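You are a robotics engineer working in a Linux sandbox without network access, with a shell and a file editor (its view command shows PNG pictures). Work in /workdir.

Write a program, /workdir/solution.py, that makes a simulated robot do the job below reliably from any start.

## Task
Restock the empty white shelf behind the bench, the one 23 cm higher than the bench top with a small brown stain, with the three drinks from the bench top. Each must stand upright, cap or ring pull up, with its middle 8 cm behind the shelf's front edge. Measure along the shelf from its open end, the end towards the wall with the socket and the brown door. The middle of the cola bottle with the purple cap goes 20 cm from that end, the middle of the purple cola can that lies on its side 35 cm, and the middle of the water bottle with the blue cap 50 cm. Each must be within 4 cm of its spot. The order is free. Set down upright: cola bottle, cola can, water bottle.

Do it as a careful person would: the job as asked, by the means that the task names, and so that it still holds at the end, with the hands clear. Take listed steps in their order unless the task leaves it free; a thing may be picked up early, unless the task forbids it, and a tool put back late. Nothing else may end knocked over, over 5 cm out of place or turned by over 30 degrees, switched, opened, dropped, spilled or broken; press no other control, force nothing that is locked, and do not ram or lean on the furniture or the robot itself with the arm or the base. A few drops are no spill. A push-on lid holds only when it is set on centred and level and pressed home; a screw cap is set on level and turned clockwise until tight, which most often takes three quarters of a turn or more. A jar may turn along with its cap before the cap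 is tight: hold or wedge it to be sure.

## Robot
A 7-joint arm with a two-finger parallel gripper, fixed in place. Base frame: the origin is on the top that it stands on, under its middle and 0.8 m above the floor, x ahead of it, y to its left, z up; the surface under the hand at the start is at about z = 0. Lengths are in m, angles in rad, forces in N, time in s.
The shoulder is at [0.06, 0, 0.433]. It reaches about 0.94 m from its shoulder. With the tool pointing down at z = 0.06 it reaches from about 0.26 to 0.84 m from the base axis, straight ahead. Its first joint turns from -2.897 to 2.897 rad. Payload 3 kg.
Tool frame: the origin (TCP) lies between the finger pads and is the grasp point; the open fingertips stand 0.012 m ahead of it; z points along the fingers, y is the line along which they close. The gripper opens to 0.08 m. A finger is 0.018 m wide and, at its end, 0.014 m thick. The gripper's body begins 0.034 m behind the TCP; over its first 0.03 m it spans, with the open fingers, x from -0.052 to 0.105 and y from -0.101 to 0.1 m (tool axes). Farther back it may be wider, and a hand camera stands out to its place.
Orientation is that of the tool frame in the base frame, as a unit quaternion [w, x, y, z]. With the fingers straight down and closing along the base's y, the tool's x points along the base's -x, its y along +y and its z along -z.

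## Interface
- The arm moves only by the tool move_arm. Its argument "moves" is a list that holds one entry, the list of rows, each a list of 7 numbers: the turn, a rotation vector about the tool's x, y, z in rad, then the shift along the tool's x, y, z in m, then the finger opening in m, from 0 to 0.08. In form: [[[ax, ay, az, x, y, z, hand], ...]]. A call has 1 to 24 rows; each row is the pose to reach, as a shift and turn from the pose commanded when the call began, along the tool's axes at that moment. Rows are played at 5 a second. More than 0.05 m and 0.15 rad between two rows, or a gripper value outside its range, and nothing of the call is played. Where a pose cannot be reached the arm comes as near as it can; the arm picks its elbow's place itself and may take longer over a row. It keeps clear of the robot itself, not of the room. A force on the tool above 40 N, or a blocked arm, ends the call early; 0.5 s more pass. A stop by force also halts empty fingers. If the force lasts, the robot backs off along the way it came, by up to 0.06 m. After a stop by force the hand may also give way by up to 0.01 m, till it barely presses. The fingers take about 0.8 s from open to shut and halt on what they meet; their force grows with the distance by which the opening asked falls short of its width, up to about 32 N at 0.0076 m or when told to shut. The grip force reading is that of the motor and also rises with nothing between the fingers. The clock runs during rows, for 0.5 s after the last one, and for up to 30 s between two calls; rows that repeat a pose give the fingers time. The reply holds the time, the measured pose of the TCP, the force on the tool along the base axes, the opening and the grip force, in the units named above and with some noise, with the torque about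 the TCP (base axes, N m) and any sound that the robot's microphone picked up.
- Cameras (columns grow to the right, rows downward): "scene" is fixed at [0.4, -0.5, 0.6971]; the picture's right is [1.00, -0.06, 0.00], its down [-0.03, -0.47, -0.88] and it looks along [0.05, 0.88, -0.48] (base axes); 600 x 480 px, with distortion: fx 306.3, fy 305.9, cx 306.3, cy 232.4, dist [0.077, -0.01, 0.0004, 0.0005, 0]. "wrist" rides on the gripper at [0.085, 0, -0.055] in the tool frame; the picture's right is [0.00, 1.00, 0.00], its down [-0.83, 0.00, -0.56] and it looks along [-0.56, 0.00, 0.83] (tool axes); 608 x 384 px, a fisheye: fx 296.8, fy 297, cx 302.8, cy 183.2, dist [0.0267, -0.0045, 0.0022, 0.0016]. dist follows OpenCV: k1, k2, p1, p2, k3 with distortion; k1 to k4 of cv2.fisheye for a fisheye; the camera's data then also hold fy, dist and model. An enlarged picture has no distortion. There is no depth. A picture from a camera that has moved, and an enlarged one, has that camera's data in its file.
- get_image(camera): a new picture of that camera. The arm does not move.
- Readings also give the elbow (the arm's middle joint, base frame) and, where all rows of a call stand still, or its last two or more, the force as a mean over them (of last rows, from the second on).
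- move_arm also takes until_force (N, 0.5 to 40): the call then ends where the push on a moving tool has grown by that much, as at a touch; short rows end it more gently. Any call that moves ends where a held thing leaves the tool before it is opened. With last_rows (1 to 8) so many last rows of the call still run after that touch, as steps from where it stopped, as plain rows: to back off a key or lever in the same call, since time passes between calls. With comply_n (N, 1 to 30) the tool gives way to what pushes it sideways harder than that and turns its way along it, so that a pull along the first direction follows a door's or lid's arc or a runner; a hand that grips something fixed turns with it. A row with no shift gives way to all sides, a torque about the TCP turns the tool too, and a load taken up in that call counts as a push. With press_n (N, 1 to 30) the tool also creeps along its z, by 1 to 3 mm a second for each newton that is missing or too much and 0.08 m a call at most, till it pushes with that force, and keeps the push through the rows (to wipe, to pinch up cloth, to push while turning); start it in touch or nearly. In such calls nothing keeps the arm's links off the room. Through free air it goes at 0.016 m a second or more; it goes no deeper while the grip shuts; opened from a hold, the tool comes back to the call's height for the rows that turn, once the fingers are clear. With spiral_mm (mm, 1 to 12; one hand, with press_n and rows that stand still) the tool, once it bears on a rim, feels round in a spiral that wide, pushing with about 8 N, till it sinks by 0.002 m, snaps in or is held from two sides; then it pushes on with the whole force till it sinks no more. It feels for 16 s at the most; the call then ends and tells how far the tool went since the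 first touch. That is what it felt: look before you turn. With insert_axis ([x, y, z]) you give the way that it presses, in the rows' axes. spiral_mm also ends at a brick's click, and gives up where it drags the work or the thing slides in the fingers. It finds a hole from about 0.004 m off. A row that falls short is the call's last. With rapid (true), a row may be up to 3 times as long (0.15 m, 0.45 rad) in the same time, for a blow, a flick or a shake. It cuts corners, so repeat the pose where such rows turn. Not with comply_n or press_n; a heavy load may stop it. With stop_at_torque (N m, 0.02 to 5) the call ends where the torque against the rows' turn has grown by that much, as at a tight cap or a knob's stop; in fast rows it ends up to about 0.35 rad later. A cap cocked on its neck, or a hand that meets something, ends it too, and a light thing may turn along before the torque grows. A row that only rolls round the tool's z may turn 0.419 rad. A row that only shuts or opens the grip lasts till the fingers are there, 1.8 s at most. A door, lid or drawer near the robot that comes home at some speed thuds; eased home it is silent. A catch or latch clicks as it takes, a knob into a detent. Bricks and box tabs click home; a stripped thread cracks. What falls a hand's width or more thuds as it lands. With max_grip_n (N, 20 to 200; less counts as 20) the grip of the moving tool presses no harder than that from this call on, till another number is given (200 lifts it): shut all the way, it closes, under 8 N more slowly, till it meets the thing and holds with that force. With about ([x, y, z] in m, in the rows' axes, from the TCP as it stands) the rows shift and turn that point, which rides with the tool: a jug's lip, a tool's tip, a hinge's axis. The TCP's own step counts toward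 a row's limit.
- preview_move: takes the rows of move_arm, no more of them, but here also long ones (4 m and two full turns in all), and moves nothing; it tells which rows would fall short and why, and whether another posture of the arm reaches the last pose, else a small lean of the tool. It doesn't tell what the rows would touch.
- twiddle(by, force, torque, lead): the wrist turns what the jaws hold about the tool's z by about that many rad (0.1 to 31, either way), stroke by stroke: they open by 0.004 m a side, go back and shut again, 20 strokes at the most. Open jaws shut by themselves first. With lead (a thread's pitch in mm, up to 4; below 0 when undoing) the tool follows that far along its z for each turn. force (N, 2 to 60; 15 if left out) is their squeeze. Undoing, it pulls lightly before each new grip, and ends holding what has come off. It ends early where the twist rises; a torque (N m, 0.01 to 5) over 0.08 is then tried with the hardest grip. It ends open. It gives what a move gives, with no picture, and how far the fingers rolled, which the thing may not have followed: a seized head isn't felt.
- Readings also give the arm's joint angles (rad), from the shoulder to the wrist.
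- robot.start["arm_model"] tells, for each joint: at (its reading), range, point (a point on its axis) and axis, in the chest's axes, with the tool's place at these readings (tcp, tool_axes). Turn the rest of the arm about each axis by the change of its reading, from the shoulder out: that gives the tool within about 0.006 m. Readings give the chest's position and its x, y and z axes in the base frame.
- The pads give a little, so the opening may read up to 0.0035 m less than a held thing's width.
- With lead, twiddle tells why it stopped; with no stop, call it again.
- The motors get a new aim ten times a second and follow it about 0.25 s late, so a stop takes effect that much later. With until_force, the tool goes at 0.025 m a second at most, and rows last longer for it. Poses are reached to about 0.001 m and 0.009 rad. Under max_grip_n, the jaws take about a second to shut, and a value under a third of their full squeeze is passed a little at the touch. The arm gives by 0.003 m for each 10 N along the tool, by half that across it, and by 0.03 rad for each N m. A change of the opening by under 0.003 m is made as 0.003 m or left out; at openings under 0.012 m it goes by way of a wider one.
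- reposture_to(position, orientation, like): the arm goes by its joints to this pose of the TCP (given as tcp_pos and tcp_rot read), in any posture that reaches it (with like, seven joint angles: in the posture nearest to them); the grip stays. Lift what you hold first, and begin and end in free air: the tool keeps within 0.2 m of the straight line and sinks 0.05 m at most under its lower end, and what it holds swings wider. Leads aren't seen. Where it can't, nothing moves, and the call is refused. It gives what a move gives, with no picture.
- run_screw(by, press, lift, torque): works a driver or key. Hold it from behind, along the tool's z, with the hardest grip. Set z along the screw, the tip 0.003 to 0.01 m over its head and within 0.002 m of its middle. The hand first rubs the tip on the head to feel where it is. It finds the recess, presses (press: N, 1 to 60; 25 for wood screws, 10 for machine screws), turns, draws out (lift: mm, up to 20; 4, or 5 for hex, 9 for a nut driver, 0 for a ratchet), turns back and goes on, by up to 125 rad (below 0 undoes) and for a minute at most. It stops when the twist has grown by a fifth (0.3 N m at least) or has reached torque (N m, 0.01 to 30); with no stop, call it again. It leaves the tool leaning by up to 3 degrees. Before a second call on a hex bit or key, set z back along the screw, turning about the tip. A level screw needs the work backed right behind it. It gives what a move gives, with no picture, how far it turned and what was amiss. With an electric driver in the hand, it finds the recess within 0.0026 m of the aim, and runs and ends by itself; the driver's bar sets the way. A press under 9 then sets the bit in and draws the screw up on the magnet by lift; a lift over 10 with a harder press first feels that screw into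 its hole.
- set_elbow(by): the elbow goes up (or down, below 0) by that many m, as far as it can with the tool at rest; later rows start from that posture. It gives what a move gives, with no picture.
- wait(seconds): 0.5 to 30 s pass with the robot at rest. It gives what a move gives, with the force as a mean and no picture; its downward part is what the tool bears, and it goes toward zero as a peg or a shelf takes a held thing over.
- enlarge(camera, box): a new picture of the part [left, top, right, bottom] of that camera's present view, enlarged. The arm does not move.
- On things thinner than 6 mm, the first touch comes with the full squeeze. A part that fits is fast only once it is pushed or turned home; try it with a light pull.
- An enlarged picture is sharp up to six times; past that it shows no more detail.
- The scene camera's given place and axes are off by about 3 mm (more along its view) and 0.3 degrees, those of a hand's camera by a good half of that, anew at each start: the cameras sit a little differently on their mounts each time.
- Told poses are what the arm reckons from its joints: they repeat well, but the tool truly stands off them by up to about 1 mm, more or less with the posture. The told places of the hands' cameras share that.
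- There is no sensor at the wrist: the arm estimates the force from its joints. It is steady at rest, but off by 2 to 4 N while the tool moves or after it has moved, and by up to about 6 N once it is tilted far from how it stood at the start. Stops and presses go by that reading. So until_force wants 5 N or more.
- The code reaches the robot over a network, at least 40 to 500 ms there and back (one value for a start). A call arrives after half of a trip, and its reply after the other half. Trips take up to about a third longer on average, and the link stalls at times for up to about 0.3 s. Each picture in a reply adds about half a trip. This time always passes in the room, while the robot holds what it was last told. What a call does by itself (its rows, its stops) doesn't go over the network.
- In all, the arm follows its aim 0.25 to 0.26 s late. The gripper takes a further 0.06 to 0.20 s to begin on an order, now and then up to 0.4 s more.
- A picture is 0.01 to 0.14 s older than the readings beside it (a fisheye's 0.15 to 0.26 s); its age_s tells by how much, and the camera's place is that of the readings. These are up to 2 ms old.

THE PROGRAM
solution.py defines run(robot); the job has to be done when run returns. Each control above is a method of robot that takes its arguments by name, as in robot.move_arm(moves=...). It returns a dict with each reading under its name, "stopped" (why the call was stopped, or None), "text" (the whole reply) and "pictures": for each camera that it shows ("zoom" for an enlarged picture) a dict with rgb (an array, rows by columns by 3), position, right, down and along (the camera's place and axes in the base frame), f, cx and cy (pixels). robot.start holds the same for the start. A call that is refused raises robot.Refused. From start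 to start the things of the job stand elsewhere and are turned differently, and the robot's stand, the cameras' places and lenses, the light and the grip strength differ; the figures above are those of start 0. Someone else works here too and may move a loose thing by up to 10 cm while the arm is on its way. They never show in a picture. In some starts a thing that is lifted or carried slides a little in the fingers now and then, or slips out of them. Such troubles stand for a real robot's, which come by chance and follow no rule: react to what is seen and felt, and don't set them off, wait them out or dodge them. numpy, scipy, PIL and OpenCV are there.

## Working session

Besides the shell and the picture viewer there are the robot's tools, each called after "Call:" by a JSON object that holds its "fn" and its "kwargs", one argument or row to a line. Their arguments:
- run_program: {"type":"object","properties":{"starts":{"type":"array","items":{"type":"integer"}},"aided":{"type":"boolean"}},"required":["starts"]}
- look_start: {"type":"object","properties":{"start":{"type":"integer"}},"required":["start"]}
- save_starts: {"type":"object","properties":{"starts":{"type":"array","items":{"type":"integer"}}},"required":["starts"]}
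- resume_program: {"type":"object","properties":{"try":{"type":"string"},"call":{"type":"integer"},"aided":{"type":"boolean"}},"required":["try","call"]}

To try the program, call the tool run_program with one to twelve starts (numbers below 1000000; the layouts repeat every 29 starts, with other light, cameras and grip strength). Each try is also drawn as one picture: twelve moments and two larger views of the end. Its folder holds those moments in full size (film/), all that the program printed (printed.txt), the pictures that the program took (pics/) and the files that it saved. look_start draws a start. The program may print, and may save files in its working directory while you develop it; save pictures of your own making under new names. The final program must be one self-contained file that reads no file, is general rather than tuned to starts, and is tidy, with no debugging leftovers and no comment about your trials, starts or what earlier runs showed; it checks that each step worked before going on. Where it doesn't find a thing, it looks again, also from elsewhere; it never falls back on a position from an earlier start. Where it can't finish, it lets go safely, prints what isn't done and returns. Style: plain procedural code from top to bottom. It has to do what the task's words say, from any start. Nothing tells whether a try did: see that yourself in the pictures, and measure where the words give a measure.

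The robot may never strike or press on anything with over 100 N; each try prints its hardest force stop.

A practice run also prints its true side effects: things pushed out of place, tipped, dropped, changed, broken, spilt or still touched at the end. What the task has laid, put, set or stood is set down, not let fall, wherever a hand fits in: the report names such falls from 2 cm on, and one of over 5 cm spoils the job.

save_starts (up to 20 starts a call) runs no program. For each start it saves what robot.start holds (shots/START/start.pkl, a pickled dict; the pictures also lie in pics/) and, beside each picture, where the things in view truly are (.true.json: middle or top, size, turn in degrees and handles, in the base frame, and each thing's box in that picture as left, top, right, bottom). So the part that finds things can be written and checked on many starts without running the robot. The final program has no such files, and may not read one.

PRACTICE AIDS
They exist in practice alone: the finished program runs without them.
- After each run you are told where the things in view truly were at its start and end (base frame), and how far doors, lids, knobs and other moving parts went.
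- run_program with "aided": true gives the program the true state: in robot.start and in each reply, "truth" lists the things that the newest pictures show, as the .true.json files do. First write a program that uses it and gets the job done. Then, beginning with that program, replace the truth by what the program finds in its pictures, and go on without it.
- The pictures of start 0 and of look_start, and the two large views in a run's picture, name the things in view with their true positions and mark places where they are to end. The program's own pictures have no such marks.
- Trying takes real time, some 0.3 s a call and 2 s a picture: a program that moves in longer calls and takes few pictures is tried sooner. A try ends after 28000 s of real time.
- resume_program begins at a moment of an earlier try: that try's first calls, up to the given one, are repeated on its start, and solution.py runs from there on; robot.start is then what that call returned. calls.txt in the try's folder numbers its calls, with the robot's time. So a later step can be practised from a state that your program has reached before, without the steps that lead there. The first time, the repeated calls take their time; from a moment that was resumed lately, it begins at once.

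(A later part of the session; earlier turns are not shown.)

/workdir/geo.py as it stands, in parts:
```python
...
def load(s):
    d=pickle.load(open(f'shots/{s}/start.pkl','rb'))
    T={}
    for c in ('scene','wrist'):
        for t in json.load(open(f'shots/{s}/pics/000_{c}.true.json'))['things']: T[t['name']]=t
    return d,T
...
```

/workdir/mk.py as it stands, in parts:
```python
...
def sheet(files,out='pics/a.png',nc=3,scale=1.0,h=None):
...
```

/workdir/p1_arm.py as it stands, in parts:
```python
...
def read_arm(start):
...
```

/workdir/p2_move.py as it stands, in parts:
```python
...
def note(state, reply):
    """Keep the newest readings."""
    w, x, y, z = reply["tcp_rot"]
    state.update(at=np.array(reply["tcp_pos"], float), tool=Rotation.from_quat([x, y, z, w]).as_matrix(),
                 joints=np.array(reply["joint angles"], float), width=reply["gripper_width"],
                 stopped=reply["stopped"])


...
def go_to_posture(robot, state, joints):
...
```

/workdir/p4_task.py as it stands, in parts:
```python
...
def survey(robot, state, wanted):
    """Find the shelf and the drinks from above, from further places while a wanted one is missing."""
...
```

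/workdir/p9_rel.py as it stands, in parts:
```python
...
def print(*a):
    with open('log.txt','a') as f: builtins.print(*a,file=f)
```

Call:
{"fn": "run_program", "kwargs": {
  "starts": [320,321,322,323,324,325],
  "aided": true
}}

```text
start 320: the program ran to its end; ended at 439 s after 304 calls; force stops 0; side effects: bottle lying was dropped, not set down; picture: runs/015_start320/film.png
truly, at the start (base frame, m): cola bottle middle [0.56, 0.229, 0.113], turned 99.0 degrees; bench rack drinks shelf top [0.812, 0.28, 0.23], turned 0.0 degrees; cola can middle [0.355, 0.507, 0.033], turned 0.0 degrees; water bottle middle [0.52, 0.589, 0.107], turned 104.0 degrees; spray bottle trigger middle [0.535, -0.253, 0.225], turned to -0.0 degrees (shut 0.0, open 20.0); spray bottle middle [0.535, -0.29, 0.135], turned -90.0 degrees
truly, at the end (base frame, m): cola bottle middle [0.484, 0.418, 0.032], turned 95.0 degrees; bench rack drinks shelf top [0.812, 0.28, 0.23], turned 0.0 degrees; cola can middle [0.71, 0.029, 0.288], turned -56.0 degrees; water bottle middle [0.705, 0.175, 0.337], turned 89.0 degrees; lid middle [0.705, 0.175, 0.44], turned 89.0 degrees; ring pull middle [0.71, 0.029, 0.344], turned to -0.0 degrees (shut 0.0, open 100.0)
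truly, parts that move: spray bottle trigger turns from 0 (shut) to 20 (open) degrees: -0 at the start, -0 to -0 on the way, -0 at the end; kitchen scale tare button slides from 0 (shut) to 2 (open) mm: -0 at the start, -0 to -0 on the way, -0 at the end; ring pull turns from 0 (shut) to 100 (open) degrees: -0 at the start, -0 to -0 on the way, -0 at the end; ink pad lid turns from 0 (shut) to 180 (open) degrees: 180 at the start, 180 to 180 on the way, 180 at the end
FAULT {'tip': 'cola bottle'}
The cola bottle slipped out of the fingers.
Not done: the cola bottle doesn't stand on its spot.

start 321: the program ran to its end; ended at 270 s after 182 calls; force stops 0; side effects: water tipped; water was dropped, not set down; picture: runs/015_start321/film.png
truly, at the start (base frame, m): cola bottle middle [0.2, 0.391, 0.113], turned -24.0 degrees; bench rack drinks shelf top [0.812, 0.43, 0.23], turned 0.0 degrees; cola can middle [0.355, 0.657, 0.033], turned 0.0 degrees; water bottle middle [0.537, 0.584, 0.107], turned 40.0 degrees; bottle cap middle [0.2, 0.391, 0.221], turned -24.0 degrees; lid middle [0.537, 0.584, 0.21], turned 40.0 degrees
truly, at the end (base frame, m): cola bottle middle [0.692, 0.022, 0.343], turned -30.0 degrees; bench rack drinks shelf top [0.812, 0.43, 0.23], turned 0.0 degrees; cola can middle [0.7, 0.174, 0.288], turned -93.0 degrees; bottle cap middle [0.692, 0.022, 0.451], turned -30.0 degrees; ring pull middle [0.699, 0.174, 0.344], turned to -0.0 degrees (shut 0.0, open 100.0)
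truly, parts that move: spray bottle trigger turns from 0 (shut) to 20 (open) degrees: -0 at the start, -0 to -0 on the way, -0 at the end; ring pull turns from 0 (shut) to 100 (open) degrees: -0 at the start, -0 to -0 on the way, -0 at the end; kitchen scale tare button slides from 0 (shut) to 2 (open) mm: -0 at the start, -0 to -0 on the way, -0 at the end
FAULT {'tip': 'water bottle'}
The water bottle slipped out of the fingers.
Not done: the water bottle wasn't found.

start 322: the program ran to its end; ended at 147 s after 116 calls; force stops 0; side effects: none; picture: runs/015_start322/film.png
truly, at the start (base frame, m): cola bottle middle [0.18, 0.328, 0.113], turned 63.0 degrees; bench rack drinks shelf top [0.812, 0.38, 0.23], turned 0.0 degrees; cola can middle [0.355, 0.607, 0.033], turned 0.0 degrees; water bottle middle [0.564, 0.402, 0.107], turned 178.0 degrees; bottle cap middle [0.18, 0.328, 0.221], turned 62.0 degrees
truly, at the end (base frame, m): cola bottle middle [0.305, 0.53, 0.032], turned 28.0 degrees; bench rack drinks shelf top [0.812, 0.38, 0.23], turned 0.0 degrees; cola can middle [0.356, 0.607, 0.033], turned 0.0 degrees; water bottle middle [0.689, 0.276, 0.337], turned 173.0 degrees; lid middle [0.689, 0.276, 0.44], turned 173.0 degrees
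truly, parts that move: spray bottle trigger turns from 0 (shut) to 20 (open) degrees: -0 at the start, -0 to -0 on the way, -0 at the end; kitchen scale tare button slides from 0 (shut) to 2 (open) mm: -0 at the start, -0 to -0 on the way, -0 at the end
FAULT {'tip': 'cola bottle'}
The cola bottle slipped out of the fingers.
Not done: the cola bottle doesn't stand on its spot.
Not done: the cola can doesn't stand on its spot.

start 323: the program ran to its end; ended at 402 s after 310 calls; force stops 0; side effects: water tipped; water was dropped, not set down; picture: runs/015_start323/film.png
truly, at the start (base frame, m): cola bottle middle [0.424, 0.082, 0.113], turned 102.0 degrees; bench rack drinks shelf top [0.808, -0.341, 0.23], turned -45.0 degrees; cola can middle [0.645, 0.143, 0.033], turned -45.0 degrees; water bottle middle [0.767, 0.031, 0.107], turned 179.0 degrees; bottle cap middle [0.424, 0.082, 0.221], turned 102.0 degrees
truly, at the end (base frame, m): cola bottle middle [0.442, -0.541, 0.343], turned 102.0 degrees; bench rack drinks shelf top [0.808, -0.341, 0.23], turned -45.0 degrees; cola can middle [0.549, -0.44, 0.288], turned -165.0 degrees; water bottle middle [0.652, 0.003, 0.032], turned -66.0 degrees; bottle cap middle [0.442, -0.541, 0.451], turned 102.0 degrees; ring pull middle [0.549, -0.439, 0.344], turned to -0.0 degrees (shut 0.0, open 100.0)
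truly, parts that move: spray bottle trigger turns from 0 (shut) to 20 (open) degrees: -0 at the start, -0 to -0 on the way, -0 at the end; ring pull turns from 0 (shut) to 100 (open) degrees: -0 at the start, -0 to -0 on the way, -0 at the end; kitchen scale tare button slides from 0 (shut) to 2 (open) mm: -0 at the start, -0 to -0 on the way, -0 at the end
FAULT {'tip': 'water bottle'}
The water bottle slipped out of the fingers.
Not done: the water bottle doesn't stand on its spot.

start 324: the program ran to its end; ended at 422 s after 328 calls; force stops 0; side effects: water tipped; picture: runs/015_start324/film.png
truly, at the start (base frame, m): cola bottle middle [0.358, 0.188, 0.113], turned -89.0 degrees; bench rack drinks shelf top [0.878, -0.27, 0.23], turned -45.0 degrees; cola can middle [0.716, 0.214, 0.033], turned -45.0 degrees; water bottle middle [0.728, 0.032, 0.107], turned -44.0 degrees; spray bottle trigger middle [0.305, -0.451, 0.225], turned to -0.0 degrees (shut 0.0, open 20.0)
truly, at the end (base frame, m): cola bottle middle [0.515, -0.478, 0.343], turned -99.0 degrees; bench rack drinks shelf top [0.878, -0.27, 0.23], turned -45.0 degrees; cola can middle [0.626, -0.379, 0.288], turned -146.0 degrees; water bottle middle [0.565, -0.037, 0.032], turned 163.0 degrees; bottle cap middle [0.515, -0.478, 0.451], turned -99.0 degrees; ring pull middle [0.626, -0.378, 0.344], turned to -0.0 degrees (shut 0.0, open 100.0); spray bottle trigger middle [0.305, -0.451, 0.225], turned to -0.0 degrees (shut 0.0, open 20.0)
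truly, parts that move: spray bottle trigger turns from 0 (shut) to 20 (open) degrees: -0 at the start, -0 to -0 on the way, -0 at the end; left bench drawer slides from 0 (shut) to 380 (open) mm: 0 at the start, 0 to 0 on the way, 0 at the end; kitchen scale tare button slides from 0 (shut) to 2 (open) mm: -0 at the start, -0 to -0 on the way, -0 at the end; ring pull turns from 0 (shut) to 100 (open) degrees: -0 at the start, -0 to -0 on the way, -0 at the end
FAULT {'tip': 'water bottle'}
The water bottle slipped out of the fingers.
Not done: the water bottle doesn't stand on its spot.

start 325: the program ran to its end; ended at 235 s after 162 calls; force stops 0; side effects: none; picture: runs/015_start325/film.png
truly, at the start (base frame, m): cola bottle middle [0.179, 0.413, 0.113], turned 154.0 degrees; bench rack drinks shelf top [0.812, 0.33, 0.23], turned 0.0 degrees; cola can middle [0.355, 0.557, 0.033], turned 0.0 degrees; water bottle middle [0.574, 0.543, 0.107], turned -141.0 degrees; bottle cap middle [0.179, 0.413, 0.221], turned 154.0 degrees
truly, at the end (base frame, m): bench rack drinks shelf top [0.812, 0.33, 0.23], turned 0.0 degrees; cola can middle [0.696, 0.079, 0.288], turned -91.0 degrees; water bottle middle [0.696, 0.23, 0.337], turned -146.0 degrees; lid middle [0.696, 0.23, 0.44], turned -146.0 degrees; ring pull middle [0.695, 0.079, 0.344], turned to -0.0 degrees (shut 0.0, open 100.0)
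truly, parts that move: spray bottle trigger turns from 0 (shut) to 20 (open) degrees: -0 at the start, -0 to -0 on the way, -0 at the end; ring pull turns from 0 (shut) to 100 (open) degrees: -0 at the start, -0 to -0 on the way, -0 at the end
FAULT {'tip': 'cola bottle'}
The cola bottle slipped out of the fingers.
Not done: the cola bottle wasn't found.
```

```bash
cd /workdir && for s in 320 322 323 324; do echo "#### $s"; sed -n '/!! tip/,$p' runs/015_start$s/log.txt | grep -E '^==|^!!|STOP|REFUSED|^--' | sed -E "s/array\(.*//; s/'(cola|water) //g" | cut -c1-170 | head -24; done
```

```text
#### 320
!! tip cola bottle [-1.    0.01  0.  ] 0.08
== survey [bottle']
-- fit cola bottle 0.74 [0.334 0.626 0.032] [ 0.2  -0.98  0.  ]
-- fit cola bottle 0.74 [0.334 0.626 0.032] [ 0.2  -0.98  0.  ]
-- fit cola bottle 0.49 [0.663 0.781 0.23 ] [0. 0. 1.]
-- fit cola bottle 0.5 [0.662 0.781 0.23 ] [0. 0. 1.]
-- fit cola bottle 0.44 [0.613 0.78  0.23 ] [0. 0. 1.]
-- fit cola bottle 0.44 [0.613 0.78  0.23 ] [0. 0. 1.]
-- fit cola bottle 0.51 [0.662 0.78  0.23 ] [0. 0. 1.]
-- fit cola bottle 0.5 [0.662 0.78  0.23 ] [0. 0. 1.]
-- fit water bottle 0.87 [0.519 0.589 0.   ] [0. 0. 1.]
-- fit water bottle 0.87 [0.519 0.589 0.   ] [0. 0. 1.]
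-- fit cola can 0.81 [0.357 0.534 0.   ] [0. 0. 1.]
-- fit cola can 0.82 [0.356 0.534 0.   ] [0. 0. 1.]
-- fit cola can 0.89 [0.355 0.451 0.033] [0. 1. 0.]
-- fit cola can 0.9 [0.356 0.45  0.033] [-0.02  1.    0.  ]
-- fit cola can 0.89 [0.359 0.451 0.033] [-0.06  1.    0.  ]
-- fit cola can 0.89 [0.355 0.45  0.033] [-0.01  1.    0.  ]
-- fit cola can 0.37 [0.482 0.355 0.033] [0.19 0.98 0.  ]
-- fit cola can 0.37 [0.482 0.355 0.033] [0.18 0.98 0.  ]
== found {bottle': '[0.334 0.626 0.032] [ 0.2  -0.98  0.  ]', bottle': '[0.519 0.589 0.   ] [0. 0. 1.]', can': '[0.356 0.45  0.033] [-0.02  1.    0.  ]'}
== plan cola bottle ((40, 0.218, 0.0), 0, -10, 
== look cola bottle False {bottle': '[0.519 0.589 0.   ] [0. 0. 1.]', can': '[0.356 0.45  0.033] [-0.02  1.    0.  ]'}
== survey [bottle']
#### 322
!! tip cola bottle [-0.  1.  0.] 0.08
== survey [bottle']
-- fit cola bottle 0.48 [0.464 0.595 0.032] [-0.99  0.13  0.  ]
-- fit cola bottle 0.46 [0.464 0.595 0.032] [-0.99  0.13  0.  ]
-- fit cola bottle 0.53 [0.658 0.822 0.23 ] [0. 0. 1.]
-- fit cola bottle 0.53 [0.658 0.823 0.23 ] [0. 0. 1.]
-- fit cola bottle 0.54 [0.611 0.823 0.23 ] [0. 0. 1.]
-- fit cola bottle 0.52 [0.611 0.823 0.23 ] [0. 0. 1.]
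-- fit cola bottle 0.35 [0.659 0.867 0.23 ] [0. 0. 1.]
-- fit water bottle 0.93 [0.557 0.399 0.   ] [0. 0. 1.]
-- fit water bottle 0.93 [0.557 0.399 0.   ] [0. 0. 1.]
-- fit cola can 0.79 [0.35 0.63 0.  ] [0. 0. 1.]
-- fit cola can 0.79 [0.35 0.63 0.  ] [0. 0. 1.]
-- fit cola can 0.77 [0.349 0.545 0.033] [0. 1. 0.]
-- fit cola can 0.77 [0.346 0.545 0.033] [0.04 1.   0.  ]
-- fit cola can 0.64 [0.383 0.556 0.033] [-0.39  0.92  0.  ]
-- fit cola can 0.78 [0.35  0.545 0.033] [-0.01  1.    0.  ]
== found {bottle': '[0.658 0.823 0.23 ] [0. 0. 1.]', bottle': '[0.557 0.399 0.   ] [0. 0. 1.]', can': '[0.35 0.63 0.  ] [0. 0. 1.]'}
== plan cola bottle None 0.5s
==== restock water bottle
== plan water bottle ((40, 0.207, 0.0), 0, -5, 
== look water bottle True {bottle': '[0.658 0.823 0.23 ] [0. 0. 1.]', bottle': '[0.568 0.403 0.   ] [0. 0. 1.]', can': '[0.35 0.63 0.  ] [0. 0. 1.]'}
== look water bottle True {bottle': '[0.658 0.823 0.23 ] [0. 0. 1.]', bottle': '[0.568 0.403 0.   ] [0. 0. 1.]', can': '[0.35 0.63 0.  ] [0. 0. 1.]'}
60 move_arm 84.3 [0.6944, 0.2773, 0.4375] w 0.031 F [-0.5, -0.1, 1.0] STOP stopped in row 19: the force on the tool changed by as much as was asked; the commanded pose no
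#### 323
!! tip water bottle [-0.86 -0.51 -0.  ] 0.08
== survey [bottle']
-- fit cola bottle 0.87 [ 0.44  -0.538  0.23 ] [0. 0. 1.]
-- fit cola bottle 0.87 [ 0.44  -0.538  0.23 ] [0. 0. 1.]
-- fit cola bottle 0.46 [ 0.389 -0.426  0.23 ] [0. 0. 1.]
-- fit water bottle 0.65 [0.736 0.07  0.032] [-0.96 -0.29  0.  ]
-- fit water bottle 0.66 [0.736 0.07  0.032] [-0.96 -0.29  0.  ]
-- fit cola can 0.79 [0.655 0.159 0.   ] [0. 0. 1.]
-- fit cola can 0.77 [0.655 0.158 0.   ] [0. 0. 1.]
-- fit cola can 0.91 [0.596 0.108 0.033] [0.74 0.68 0.  ]
-- fit cola can 0.91 [0.596 0.108 0.033] [0.74 0.68 0.  ]
-- fit cola can 0.9 [0.597 0.107 0.033] [0.72 0.69 0.  ]
-- fit cola can 0.91 [0.596 0.108 0.033] [0.74 0.68 0.  ]
-- fit cola can 0.38 [ 0.446 -0.581  0.23 ] [0. 0. 1.]
-- fit cola can 0.39 [ 0.447 -0.582  0.23 ] [0. 0. 1.]
-- fit cola can 0.73 [ 0.455 -0.646  0.263] [-0.02  1.    0.  ]
-- fit cola can 0.74 [ 0.458 -0.643  0.263] [-0.13  0.99  0.  ]
-- fit cola can 0.6 [ 0.436 -0.658  0.263] [0.41 0.91 0.  ]
-- fit cola can 0.69 [ 0.453 -0.648  0.263] [0.06 1.   0.  ]
== found {bottle': '[ 0.44  -0.538  0.23 ] [0. 0. 1.]', bottle': '[0.736 0.07  0.032] [-0.96 -0.29  0.  ]', can': '[0.596 0.108 0.033] [0.74 0.68 0.  ]'}
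== plan water bottle ((40, 0.207, 0.0), -12, -45, 
== look water bottle False {bottle': '[ 0.44  -0.538  0.23 ] [0. 0. 1.]', can': '[0.596 0.108 0.033] [0.74 0.68 0.  ]'}
== survey [bottle']
-- fit cola bottle 0.87 [ 0.44  -0.536  0.23 ] [0. 0. 1.]
#### 324
!! tip water bottle [-0.26 -0.97  0.  ] 0.08
== survey [bottle']
-- fit cola bottle 0.94 [ 0.514 -0.479  0.23 ] [0. 0. 1.]
-- fit cola bottle 0.94 [ 0.514 -0.479  0.23 ] [0. 0. 1.]
-- fit cola bottle 0.93 [ 0.514 -0.479  0.23 ] [0. 0. 1.]
-- fit cola bottle 0.94 [ 0.514 -0.479  0.23 ] [0. 0. 1.]
-- fit cola bottle 0.9 [ 0.515 -0.48   0.23 ] [0. 0. 1.]
-- fit cola bottle 0.94 [ 0.514 -0.479  0.23 ] [0. 0. 1.]
-- fit water bottle 0.7 [0.588 0.067 0.032] [-0.25 -0.97  0.  ]
-- fit water bottle 0.71 [0.588 0.067 0.032] [-0.25 -0.97  0.  ]
-- fit cola can 0.78 [0.737 0.23  0.   ] [0. 0. 1.]
-- fit cola can 0.79 [0.737 0.229 0.   ] [0. 0. 1.]
-- fit cola can 0.9 [0.674 0.174 0.033] [0.74 0.67 0.  ]
-- fit cola can 0.89 [0.673 0.175 0.033] [0.75 0.66 0.  ]
-- fit cola can 0.89 [0.675 0.173 0.033] [0.72 0.69 0.  ]
-- fit cola can 0.89 [0.673 0.175 0.033] [0.75 0.67 0.  ]
== found {bottle': '[ 0.514 -0.479  0.23 ] [0. 0. 1.]', bottle': '[0.588 0.067 0.032] [-0.25 -0.97  0.  ]', can': '[0.673 0.175 0.033] [0.75 0.67 0.  ]'}
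== plan water bottle ((40, 0.207, 0.0), 12, -40, 
== look water bottle False {bottle': '[ 0.514 -0.479  0.23 ] [0. 0. 1.]', can': '[0.673 0.175 0.033] [0.75 0.67 0.  ]'}
== survey [bottle']
-- fit cola bottle 0.95 [ 0.514 -0.478  0.23 ] [0. 0. 1.]
-- fit cola bottle 0.94 [ 0.514 -0.478  0.23 ] [0. 0. 1.]
-- fit cola bottle 0.92 [ 0.514 -0.478  0.23 ] [0. 0. 1.]
-- fit cola bottle 0.94 [ 0.514 -0.478  0.23 ] [0. 0. 1.]
```

View /workdir/runs/015_start320/film.png

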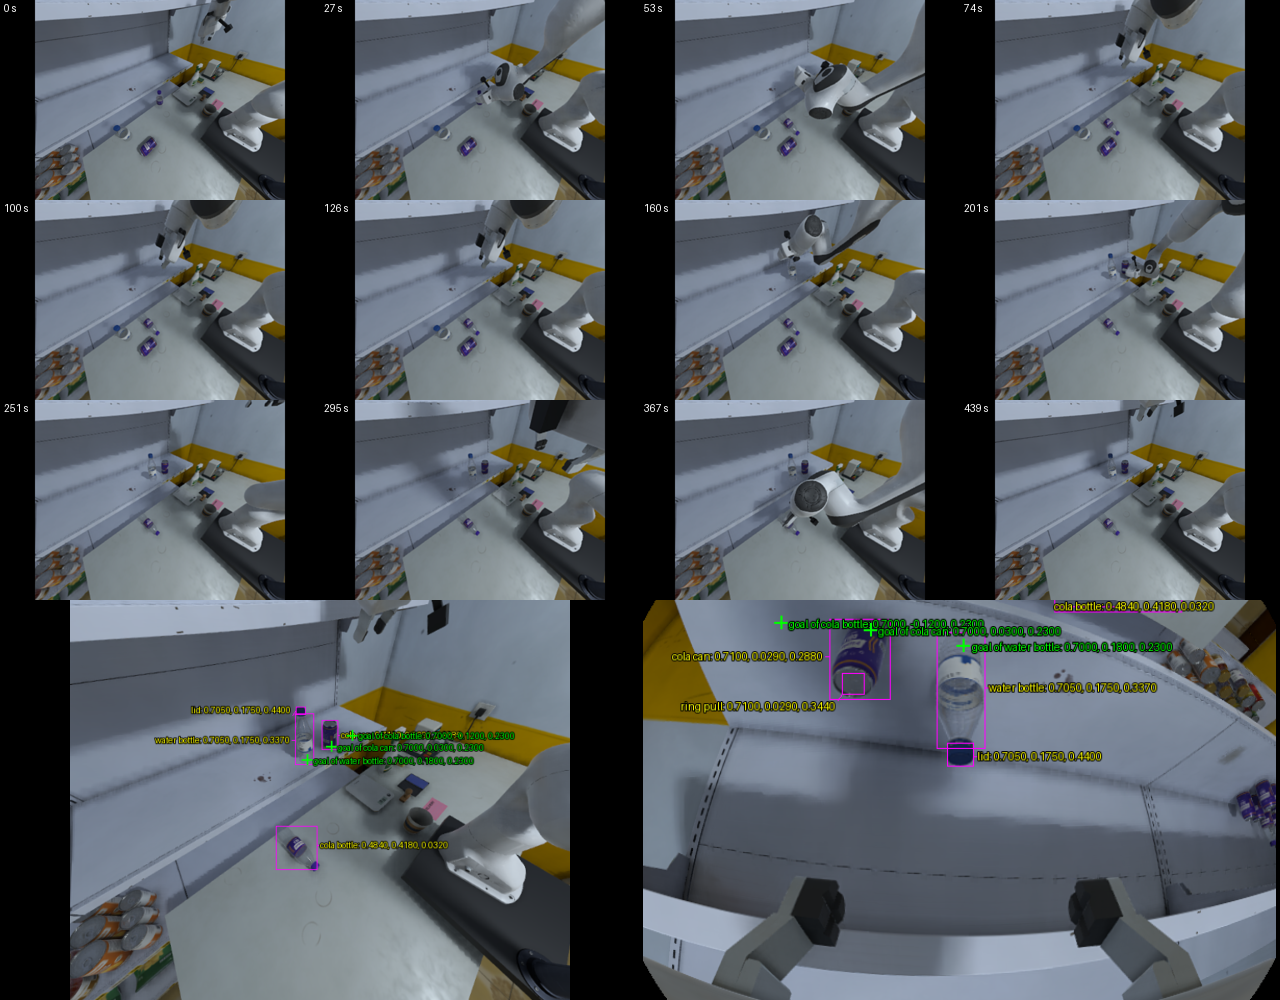

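```bash
cd /workdir && cat mk.py; for s in 320 323 324; do sed -n '/!! tip/,$p' runs/015_start$s/log.txt | grep -E 'get_image|== look|== survey' | awk '{print $1,$2,$3,$4,$NF}' | cut -c1-50 | head -12 | tr '\n' ';' | sed 's/get_image None None//g'; echo; done; python3 - <<'E'
import pickle
d=pickle.load(open('runs/015_start320/s10_survey.pkl','rb'))
for t in d['truth']: print(t)
E
```

```text
import cv2,glob,numpy as np,sys
def sheet(files,out='pics/a.png',nc=3,scale=1.0,h=None):
    ims=[cv2.imread(x) if isinstance(x,str) else x for x in files]
    for im,f in zip(ims,files):
        if isinstance(f,str): cv2.putText(im,f.replace('runs/','').replace('pics/','')[:-4],(3,14),0,0.45,(0,255,255),1)
    H=h or max(i.shape[0] for i in ims);W=max(i.shape[1] for i in ims)
    ims=[i if i.shape[0]<=H else cv2.resize(i,None,fx=H/i.shape[0],fy=H/i.shape[0]) for i in ims]
    ims=[cv2.copyMakeBorder(i,0,H-i.shape[0],0,W-i.shape[1],0) for i in ims]
    while len(ims)%nc: ims.append(ims[0]*0)
    m=np.vstack([np.hstack(ims[i:i+nc]) for i in range(0,len(ims),nc)])
    cv2.imwrite(out,cv2.resize(m,None,fx=scale,fy=scale,interpolation=cv2.INTER_AREA))
if __name__=='__main__': sheet(sys.argv[1:],h=384)
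== survey ['cola bottle'] bottle'];35  s10_survey;37  s11_survey;39  s12_survey;41  s13_survey;43  s14_survey;45  s15_survey;47  s16_survey;51  s17_look;== look cola bottle ]'};== survey ['cola bottle'] bottle'];55  s18_survey;
== survey ['water bottle'] bottle'];54  s13_survey;56  s14_survey;58  s15_survey;60  s16_survey;62  s17_survey;64  s18_survey;66  s19_survey;70  s20_look;== look water bottle ]'};== survey ['water bottle'] bottle'];74  s21_survey;
== survey ['water bottle'] bottle'];52  s13_survey;54  s14_survey;56  s15_survey;58  s16_survey;60  s17_survey;62  s18_survey;64  s19_survey;69  s20_look;== look water bottle ]'};== survey ['water bottle'] bottle'];74  s21_survey;
{'name': 'cola bottle', 'centre': [0.484, 0.418, 0.032], 'size': [0.065, 0.065, 0.226], 'yaw': 95.0, 'tilt': 90, 'foot_top_z': [-0.009, 0.074]}
{'name': 'bench rack drinks shelf', 'top': [0.812, 0.28, 0.23], 'size': [0.35, 1.14], 'yaw': 0.0}
{'name': 'cola can', 'centre': [0.355, 0.507, 0.033], 'size': [0.066, 0.066, 0.115], 'yaw': 0.0, 'tilt': 90, 'foot_top_z': [-0.004, 0.071]}
{'name': 'water bottle', 'centre': [0.52, 0.589, 0.107], 'size': [0.064, 0.064, 0.213], 'yaw': 104.0, 'tilt': 0, 'foot_top_z': [0.0, 0.213]}
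```

```bash
cd /workdir && python3 - <<'E'
import pickle,cv2,numpy as np
from mk import sheet
def im(f):
    p=pickle.load(open(f,'rb'))['pic'];return np.ascontiguousarray(p['rgb'][...,::-1])
fs=['runs/015_start320/s17_look.pkl','runs/015_start323/s20_look.pkl','runs/015_start324/s20_look.pkl','runs/015_start320/s10_survey.pkl','runs/015_start323/s15_survey.pkl','runs/015_start322/s11_survey.pkl']
sheet([im(f) for f in fs],nc=2)
E
for s in 321 325; do grep -h -E 'truly|water bottle|cola bottle' /dev/null; python3 - <<E
import pickle,glob
seen={}
for f in sorted(glob.glob('runs/015_start$s/s*survey.pkl'))[7:]:
    for t in pickle.load(open(f,'rb'))['truth']:
        if 'bottle' in t['name'] and 'centre' in t: seen[t['name']]=(t['centre'],t.get('tilt'))
print($s,seen)
E
done
```

```text
321 {'cola bottle': ([0.692, 0.022, 0.343], 0), 'water bottle': ([0.933, 0.352, -0.168], 90), 'bottle cap': ([0.692, 0.022, 0.451], 0), 'spray bottle trigger': ([0.535, -0.103, 0.225], None)}
325 {'cola bottle': ([0.025, 0.191, 0.032], 90), 'water bottle': ([0.696, 0.23, 0.337], 0), 'spray bottle trigger': ([0.535, -0.203, 0.225], None)}
```

View /workdir/pics/a.png

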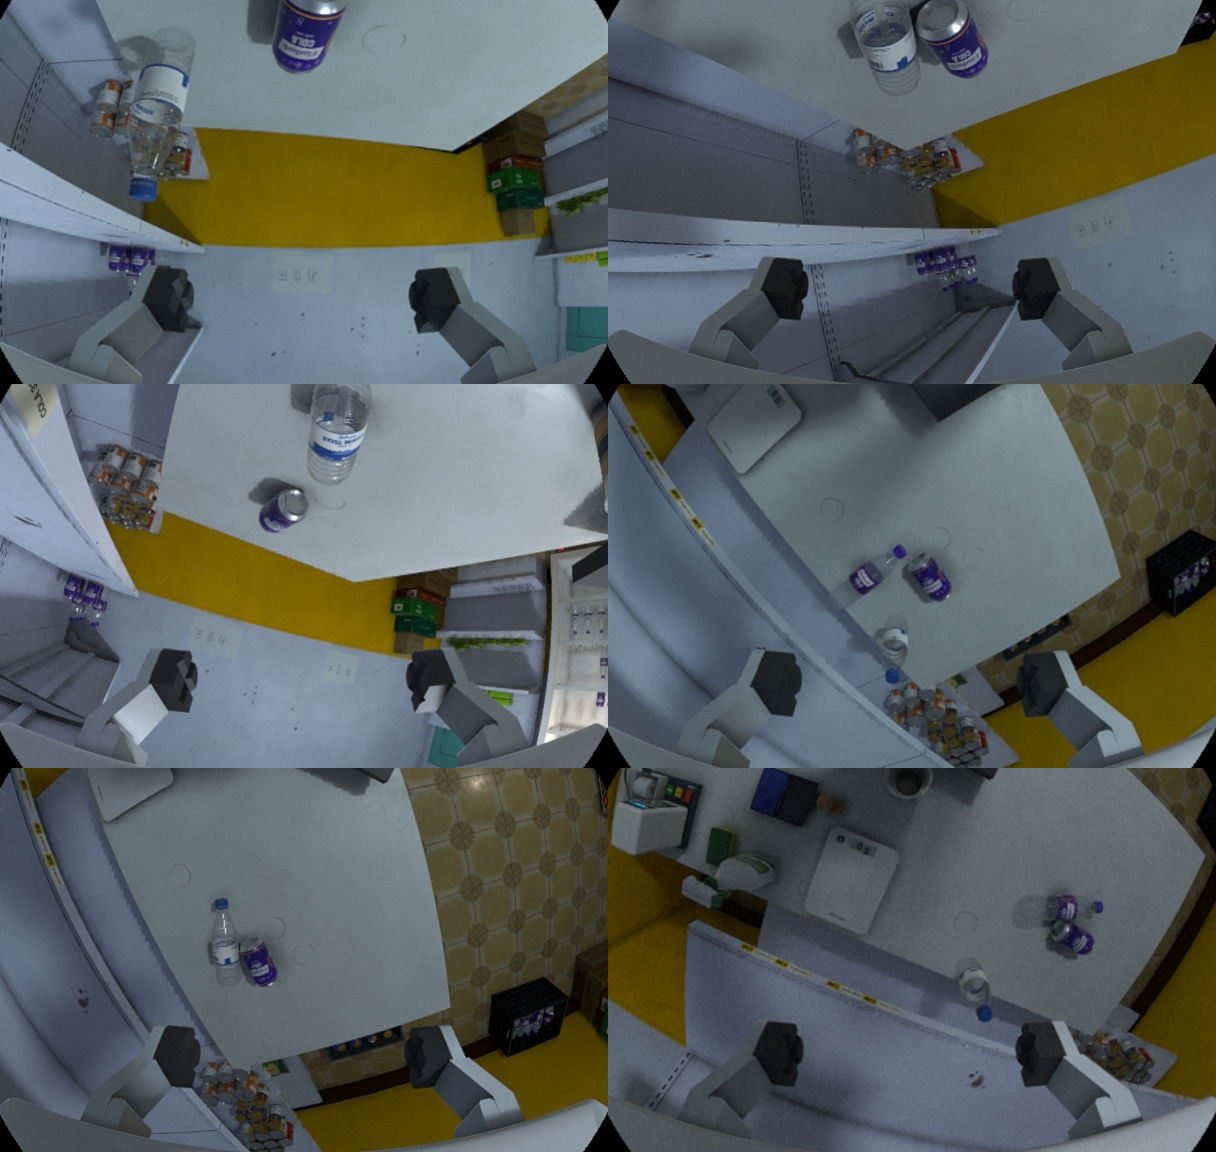

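```bash
cd /workdir && python3 - <<'E'
import glob,re,os,ast
rows=[]
for d in sorted(glob.glob('runs/0*_start*')):
    if not os.path.exists(d+'/log.txt') or int(d[5:8])<10: continue
    cur=None;out=[];prev=None;g=None;z=None;w0=None;onshelf=False
    for l in open(d+'/log.txt'):
        if l.startswith('==== restock'): cur=l.split('restock')[1].strip()
        m=re.match(r'\d+ (move_arm|reposture_to) \S+ (\[.*?\]) w (\S+)',l)
        if not m: continue
        p=ast.literal_eval(m[2]);w=float(m[3])
        if prev is not None and prev[1]>0.075 and 0.02<w<0.07: g=p;w0=w
        if prev is not None and 0.02<prev[1]<0.07 and w>0.075 and g is not None and prev[0][2]>0.26:
            exp={'cola bottle':0.448,'water bottle':0.437,'cola can':0.294}.get(cur)
            if exp: out.append(f"{cur[:6]}:{(prev[0][2]-exp)*1000:+.0f}/{(prev[1]-w0)*1000:+.0f}")
        prev=(p,w)
    rows.append((d[5:],out))
for d,o in rows: print(d,*o)
E
```

```text
010_start20
010_start5
010_start8
010_start9
011_start101 cola b:-1/+0 water :-1/+0
011_start104 cola b:+1/+0 water :+0/+0 cola c:+3/+0
011_start133 cola b:+0/+0 water :+0/+0 cola c:+1/+0
012_start200 cola b:+1/+0 water :+1/+0 cola c:+5/-0
012_start201 water :-1/+0 cola b:+1/+0 cola c:+1/+0
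012_start202 cola b:-0/+0 water :+0/+0 cola c:+2/-0
012_start203 cola b:-1/+0 water :+0/+0 cola c:+6/+0
012_start204 cola b:+0/+0 water :-1/+0 cola c:+3/+0
012_start205 cola b:+0/+0 water :+0/+0 cola c:+2/+0
012_start206 cola b:+0/+0 water :+0/+0 cola c:+2/-0
012_start207 cola b:-0/+0 water :+0/+0 cola c:+1/-0
012_start208 cola b:-1/+0 water :+1/+0 cola c:+6/+0
012_start209 cola b:-0/+0 water :+0/+0 cola c:+1/+0
012_start210 cola b:+1/+0 water :-0/+0 cola c:+4/-0
012_start211 cola b:-0/+0 water :+0/+0 cola c:+1/+0
013_start300 cola b:-0/+0 water :+0/+0 cola c:+30/+0
013_start301 cola b:+1/+0 water :+0/+0 cola c:+31/+0
013_start302 cola b:-0/+0 water :-0/+0 cola c:-2/+0
013_start303 water :+1/+0 cola b:-54/+0 cola b:-0/+0 cola c:+5/-0
013_start304 cola b:-1/+0 water :-1/+0 cola c:+33/+0
013_start305 cola b:-1/+0 water :-74/+0 cola c:+3/+0
013_start306 water :+0/-0 cola b:-1/+0 cola c:-0/+0
013_start307 cola b:-1/+0 water :+1/+0 cola c:+30/+0
014_start310 cola b:+1/-0 cola b:-1/+0 water :-0/+0 cola c:+17/-0
014_start311 cola b:+0/+0 cola b:-0/+0 water :-1/+0 cola c:+2/+0
014_start312 cola b:+0/+0 cola b:-1/+0 water :+0/+0 cola c:+2/+0
014_start313 water :+0/+0 cola b:-1/+0 cola c:+2/+0 cola c:+0/+0
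014_start314 cola b:+1/+0 cola b:+0/+0 water :+1/+0 cola c:+2/+0
014_start315 water :-1/+0 cola b:-1/-0 cola b:-0/+0 cola c:+4/+0
015_start320 water :-0/+0 cola c:+1/+0
015_start321 cola b:-0/+0 cola c:+3/+0
015_start322 water :+1/+0
015_start323 cola b:-0/+0 cola c:+1/-0
015_start324 cola b:+0/+0 cola c:+1/+0
015_start325 water :-1/+0 cola c:+17/+0 cola c:+0/+0
```

```bash
cd /workdir; sed -n '/restock cola can/,$p' runs/015_start325/log.txt | sed -n '1,/== survey/p' | grep -v '^--' | sed -E 's/clear .*//; s/array\(.*//; s/.(cola|water) bottle.: .\[[^]]*\] \[[^]]*\].,?//g' | cut -c1-130 | head -34; ls runs/015_start325/film runs/015_start325/pics | head -30 | tr '\n' ' '
```

```text
==== restock cola can
== plan cola can ((0, 0.064, 0.001), 0, -10, 
64 reposture_to 101.1 [0.5234, 0.3691, 0.3827] w 0.0794 F [1.4, -2.1, -0.6]   dev 0.02 
65 reposture_to 103.0 [0.4333, 0.4885, 0.2975] w 0.0794 F [1.4, 0.1, -0.8]   dev 0.02 
66 reposture_to 104.6 [0.3519, 0.5594, 0.2946] w 0.0794 F [0.4, 0.0, 1.0]   dev 0.00 
67 get_image None None w None F None   s20_look
68 enlarge None None w None F None   s21_zoom
== print 1483.46
== print 2376.08
== look cola can True { 'cola can': '[0.354 0.505 0.033] [-0.  1.  0.]', }
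69 move_arm 107.6 [0.3543, 0.569, 0.1044] w 0.0794 F [0.2, -0.8, 0.4]    
70 get_image None None w None F None   s22_look
== look cola can True { 'cola can': '[0.353 0.505 0.033] [0.01 1.   0.  ]', }
71 move_arm 108.8 [0.3543, 0.5689, 0.1043] w 0.0794 F [-0.4, -0.9, -0.6]    
72 move_arm 112.5 [0.3545, 0.5695, 0.0338] w 0.0794 F [2.1, 0.7, 0.1]    
73 move_arm 114.1 [0.3542, 0.5695, 0.0339] w 0.065 F [1.7, 1.3, 0.1]    
74 move_arm 115.4 [0.3492, 0.569, 0.054] w 0.065 F [0.6, -1.2, -4.6]    
75 move_arm 118.0 [0.333, 0.5688, 0.2941] w 0.065 F [1.3, 0.5, -3.9]    
76 reposture_to 120.0 [0.4631, 0.4666, 0.3267] w 0.065 F [0.6, 0.6, -4.0]   dev 0.00 
77 reposture_to 121.8 [0.5426, 0.328, 0.3447] w 0.065 F [1.4, -0.9, -4.4]   dev 0.01 
78 reposture_to 123.6 [0.5625, 0.1983, 0.3452] w 0.065 F [2.2, -0.7, -5.1]   dev 0.05 
79 reposture_to 125.5 [0.5392, 0.1078, 0.3441] w 0.065 F [2.0, -1.2, -5.1]   dev 0.26 
80 move_arm 127.5 [0.6979, 0.0784, 0.344] w 0.065 F [0.9, -2.1, -3.2]    
81 move_arm 132.2 [0.6972, 0.0794, 0.3107] w 0.065 F [2.6, -1.2, -3.6] STOP stopped in row 20: the force on the tool changed by as
82 move_arm 133.3 [0.6973, 0.0795, 0.3107] w 0.065 F [2.6, -2.0, -3.8] STOP stopped in row 3: the force on the tool changed by as 
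83 move_arm 134.8 [0.6973, 0.0795, 0.3107] w 0.0799 F [3.0, -1.9, -1.3]    
84 move_arm 136.1 [0.652, 0.0877, 0.3102] w 0.0799 F [2.5, -1.9, -0.5]    
85 move_arm 137.7 [0.5405, 0.1072, 0.345] w 0.0799 F [2.1, -1.1, -1.3]    
86 get_image None None w None F None   s23_look
87 enlarge None None w None F None   s24_zoom
== print 1305.6
== print 1847.75
== look cola can True {  'cola can': '[0.727 0.075 0.23 ] [0. 0. 1.]'}
== plan cola can ((0, 0.064, 0.001), 350, -10, 
runs/015_start325/film: 00_0s.png 01_20s.png 02_38s.png 03_50s.png 04_70s.png 05_87s.png 06_108s.png 07_132s.png 08_158s.png 09_176s.png 10_206s.png 11_235s.png  runs/015_start325/pics: 000_scene.json 000_scene.png 000_wrist.json 000_wrist.png 002_wrist.json 002_wrist.png 004_wrist.json 004_wrist.png 007_wrist.json 007_wrist.png 009_wrist.json 009_wrist.png 011_wrist.json 011_wrist.png 014_wrist.json 
```

```bash
cd /workdir && python3 - <<'E'
import cv2,pickle,numpy as np
from mk import sheet
a=cv2.imread('runs/015_start325/film/07_132s.png');b=cv2.imread('runs/014_start310/film/10_235s.png');print(a.shape,b.shape)
def im(f):
    p=pickle.load(open(f,'rb'));print([ (t['name'],t['centre'],t.get('tilt')) for t in p['truth'] or [] if t['name']=='cola can']);return np.ascontiguousarray(p['pic']['rgb'][...,::-1])
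sheet([a,b,im('runs/015_start325/s22_look.pkl'),im('runs/015_start325/s23_look.pkl')],nc=2)
E
```

```text
(400, 640, 3) (400, 640, 3)
[('cola can', [0.355, 0.557, 0.033], 90)]
[('cola can', [0.718, 0.076, 0.288], 0)]
```

View /workdir/pics/a.png

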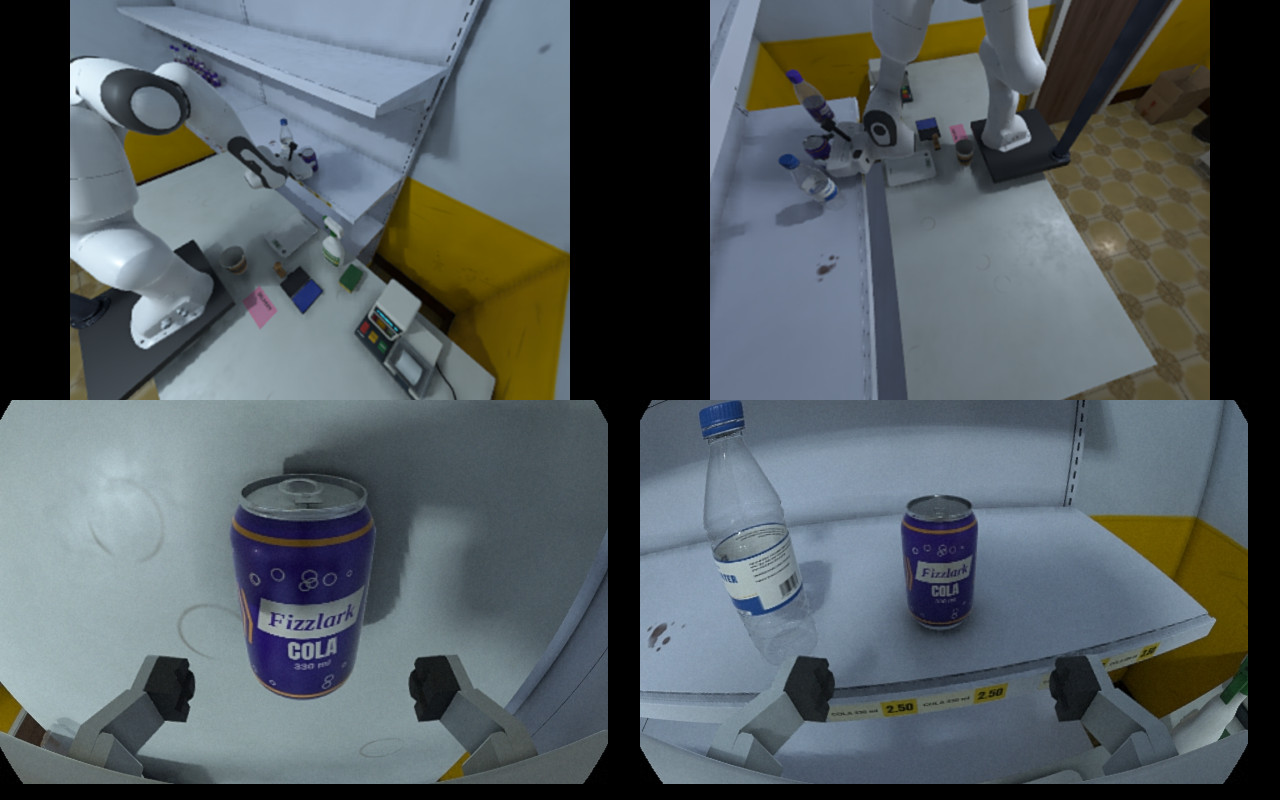

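```bash
cd /workdir && sed -n '72,82p' runs/015_start325/calls.txt | cut -c1-110; cat p0_head.py p1_arm.py p2_move.py p3_see.py p4_task.py > solution.py; cat >> solution.py <<'E'
import pickle
def run(robot):
    state = {"hand":0}
    note(state, robot.start)
    def show(tag):
        r=robot.get_image(camera="wrist");pickle.dump({'pic':r['pictures']['wrist'],'truth':r.get('truth'),'at':state['at'],'tool':state['tool']},open(tag+'.pkl','wb'))
        for t in r.get('truth') or []:
            if t['name'] in('cola can','ring pull'): print(tag,t['name'],'in tool',np.round((np.array(t['centre'])-state['at'])@state['tool'],4),'tilt',t.get('tilt'))
    print(state['at'],state['width']);show('a')
    arm=read_arm(robot.start) if 'arm_model' in robot.start else None
    for k,l in enumerate(CALLS):
        note(state,getattr(robot,l[0])(**l[1]));show('b%d'%k)
E
head -c 1500 runs/015_start325/calls.txt | head -5; ls runs/015_start325 | grep -v pkl
```

```text
72 112.5 s move_arm
73 114.1 s move_arm
74 115.4 s move_arm
75 118.0 s move_arm
76 120.0 s reposture_to
77 121.8 s reposture_to
78 123.6 s reposture_to
79 125.5 s reposture_to
80 127.5 s move_arm
81 132.2 s move_arm
82 133.3 s move_arm
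1 1.6 s reposture_to
2 1.8 s get_image
3 3.7 s reposture_to
4 3.8 s get_image
5 5.6 s reposture_to
calls.txt
film
film.png
log.txt
pics
printed.txt
solution.py
```

```bash
cd /workdir && echo "CALLS=[]" >> solution.py && python3 -c "import solution"
```

```text
(no output)
```

Call:
{"fn": "resume_program", "kwargs": {
  "try": "015_start325",
  "call": 80,
  "aided": true
}}

```text
start 325: the program ran to its end; ended at 128 s after 1 calls; force stops 0; side effects: can is still touched; picture: runs/016_start325/film.png
truly, at the start (base frame, m): cola bottle middle [0.179, 0.413, 0.113], turned 154.0 degrees; bench rack drinks shelf top [0.812, 0.33, 0.23], turned 0.0 degrees; cola can middle [0.355, 0.557, 0.033], turned 0.0 degrees; water bottle middle [0.574, 0.543, 0.107], turned -141.0 degrees; bottle cap middle [0.179, 0.413, 0.221], turned 154.0 degrees
truly, at the end (base frame, m): bench rack drinks shelf top [0.812, 0.33, 0.23], turned 0.0 degrees; cola can middle [0.709, 0.077, 0.324], turned -91.0 degrees; water bottle middle [0.696, 0.23, 0.337], turned -146.0 degrees; ring pull middle [0.699, 0.078, 0.38], turned to -0.0 degrees (shut 0.0, open 100.0); lid middle [0.696, 0.23, 0.44], turned -146.0 degrees; kitchen scale middle [0.48, -0.01, 0.009], turned -90.0 degrees; spray bottle middle [0.535, -0.24, 0.135], turned -90.0 degrees
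truly, parts that move: spray bottle trigger turns from 0 (shut) to 20 (open) degrees: -0 at the start, -0 to -0 on the way, -0 at the end; kitchen scale tare button slides from 0 (shut) to 2 (open) mm: -0 at the start, -0 to -0 on the way, -0 at the end; ring pull turns from 0 (shut) to 100 (open) degrees: -0 at the start, -0 to -0 on the way, -0 at the end
[0.6978 0.0785 0.3439] 0.065
a cola can in tool [-0.0199 -0.0005  0.0113] tilt 10
a ring pull in tool [0.0361 0.0003 0.0013] tilt None
```

Call:
{"fn": "resume_program", "kwargs": {
  "try": "015_start325",
  "call": 75,
  "aided": true
}}

```text
start 325: the program ran to its end; ended at 118 s after 1 calls; force stops 0; side effects: can is still touched; picture: runs/017_start325/film.png
truly, at the start (base frame, m): cola bottle middle [0.179, 0.413, 0.113], turned 154.0 degrees; bench rack drinks shelf top [0.812, 0.33, 0.23], turned 0.0 degrees; cola can middle [0.355, 0.557, 0.033], turned 0.0 degrees; water bottle middle [0.574, 0.543, 0.107], turned -141.0 degrees; bottle cap middle [0.179, 0.413, 0.221], turned 154.0 degrees
truly, at the end (base frame, m): cola bottle middle [0.025, 0.191, 0.032], turned -149.0 degrees; bench rack drinks shelf top [0.812, 0.33, 0.23], turned 0.0 degrees; cola can middle [0.333, 0.557, 0.289], turned 0.0 degrees; water bottle middle [0.696, 0.23, 0.337], turned -146.0 degrees; ring pull middle [0.334, 0.614, 0.294], turned to -0.0 degrees (shut 0.0, open 100.0)
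truly, parts that move: spray bottle trigger turns from 0 (shut) to 20 (open) degrees: -0 at the start, -0 to -0 on the way, -0 at the end; ring pull turns from 0 (shut) to 100 (open) degrees: -0 at the start, -0 to -0 on the way, -0 at the end
[0.333  0.5688 0.294 ] 0.065
a cola can in tool [-0.0118  0.0002  0.005 ] tilt 86
a ring pull in tool [0.0452 0.0004 0.0001] tilt None
```

```bash
cd /workdir && python3 - <<'E'
import re,ast,glob,pickle
L=[l for l in open('runs/015_start325/log.txt') if re.match(r'7[6-9] ',l)]
Q=[ast.literal_eval(re.search(r'q (\[.*?\])',l)[1]) for l in L]
src=''.join(open(f).read() for f in 'p0_head.py p1_arm.py p2_move.py p3_see.py p4_task.py'.split())
ns={};exec(src,ns)
arm=ns['read_arm'](pickle.load(open(sorted(glob.glob('shots/*/start.pkl'))[0],'rb')))
open('p9d.py','w').write(f'''
ARM={{k:np.array(v) for k,v in {({k:v.tolist() for k,v in arm.items()})}.items()}};Q={Q}
def run(robot):
    state = {{"hand":0,"arm":ARM}}
    note(state, robot.start)
    def show(tag):
        r=robot.get_image(camera="wrist");T={{t['name']:(np.array(t['centre'])-state['at'])@state['tool'] for t in r['truth'] if 'centre' in t}}
        print(tag,np.round(T['cola can']*1000),np.round(T.get('ring pull',np.zeros(3))*1000),'down in tool',np.round(-state['tool'][2],2))
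    show('start');r=robot.wait(seconds=3);print(r['finger_force'],r['ft_force']);show('waited')
    for q in Q:
        go_to_posture(robot,state,np.array(q));show('leg')
    robot.wait(seconds=3);show('waited')
''')
E
cat p0_head.py p1_arm.py p2_move.py p3_see.py p4_task.py p9d.py > solution.py
```

```text
(no output)
```

Call:
{"fn": "resume_program", "kwargs": {
  "try": "015_start325",
  "call": 75,
  "aided": true
}}

```text
start 325: the program ran to its end; ended at 134 s after 13 calls; force stops 0; side effects: can is still touched; picture: runs/018_start325/film.png
truly, at the start (base frame, m): cola bottle middle [0.179, 0.413, 0.113], turned 154.0 degrees; bench rack drinks shelf top [0.812, 0.33, 0.23], turned 0.0 degrees; cola can middle [0.355, 0.557, 0.033], turned 0.0 degrees; water bottle middle [0.574, 0.543, 0.107], turned -141.0 degrees; bottle cap middle [0.179, 0.413, 0.221], turned 154.0 degrees
truly, at the end (base frame, m): bench rack drinks shelf top [0.812, 0.33, 0.23], turned 0.0 degrees; cola can middle [0.547, 0.109, 0.333], turned -92.0 degrees; water bottle middle [0.696, 0.23, 0.337], turned -146.0 degrees; ring pull middle [0.537, 0.111, 0.389], turned to -0.0 degrees (shut 0.0, open 100.0); lid middle [0.696, 0.23, 0.44], turned -146.0 degrees; spray bottle trigger middle [0.535, -0.203, 0.225], turned to -0.0 degrees (shut 0.0, open 20.0); kitchen scale middle [0.48, -0.01, 0.009], turned -90.0 degrees; spray bottle middle [0.535, -0.24, 0.135], turned -90.0 degrees; tasting cup middle [0.22, 0.02, 0.056], turned 0.0 degrees; rubber stamp middle [0.33, -0.12, 0.039], turned -90.0 degrees
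truly, parts that move: ring pull turns from 0 (shut) to 100 (open) degrees: -0 at the start, -0 to -0 on the way, -0 at the end; spray bottle trigger turns from 0 (shut) to 20 (open) degrees: -0 at the start, -0 to -0 on the way, -0 at the end
start [-12.   0.   7.] [45.  0.  0.] down in tool [-0. -0.  1.]
39.1 [0.8, 0.5, -3.9]
waited [-12.   0.   7.] [45.  0.  0.] down in tool [-0. -0.  1.]
leg [-12.   0.   8.] [44. -0. -2.] down in tool [-0.13 -0.6   0.79]
leg [-12.  -0.   8.] [44.  1. -1.] down in tool [-0.55 -0.72  0.41]
leg [-12.   0.   8.] [44.  0. -1.] down in tool [-0.87 -0.47  0.13]
leg [-12.   0.   9.] [44.  0. -1.] down in tool [-1.   -0.02 -0.  ]
waited [-12.   0.   9.] [44.  1. -1.] down in tool [-1.   -0.02 -0.  ]
```

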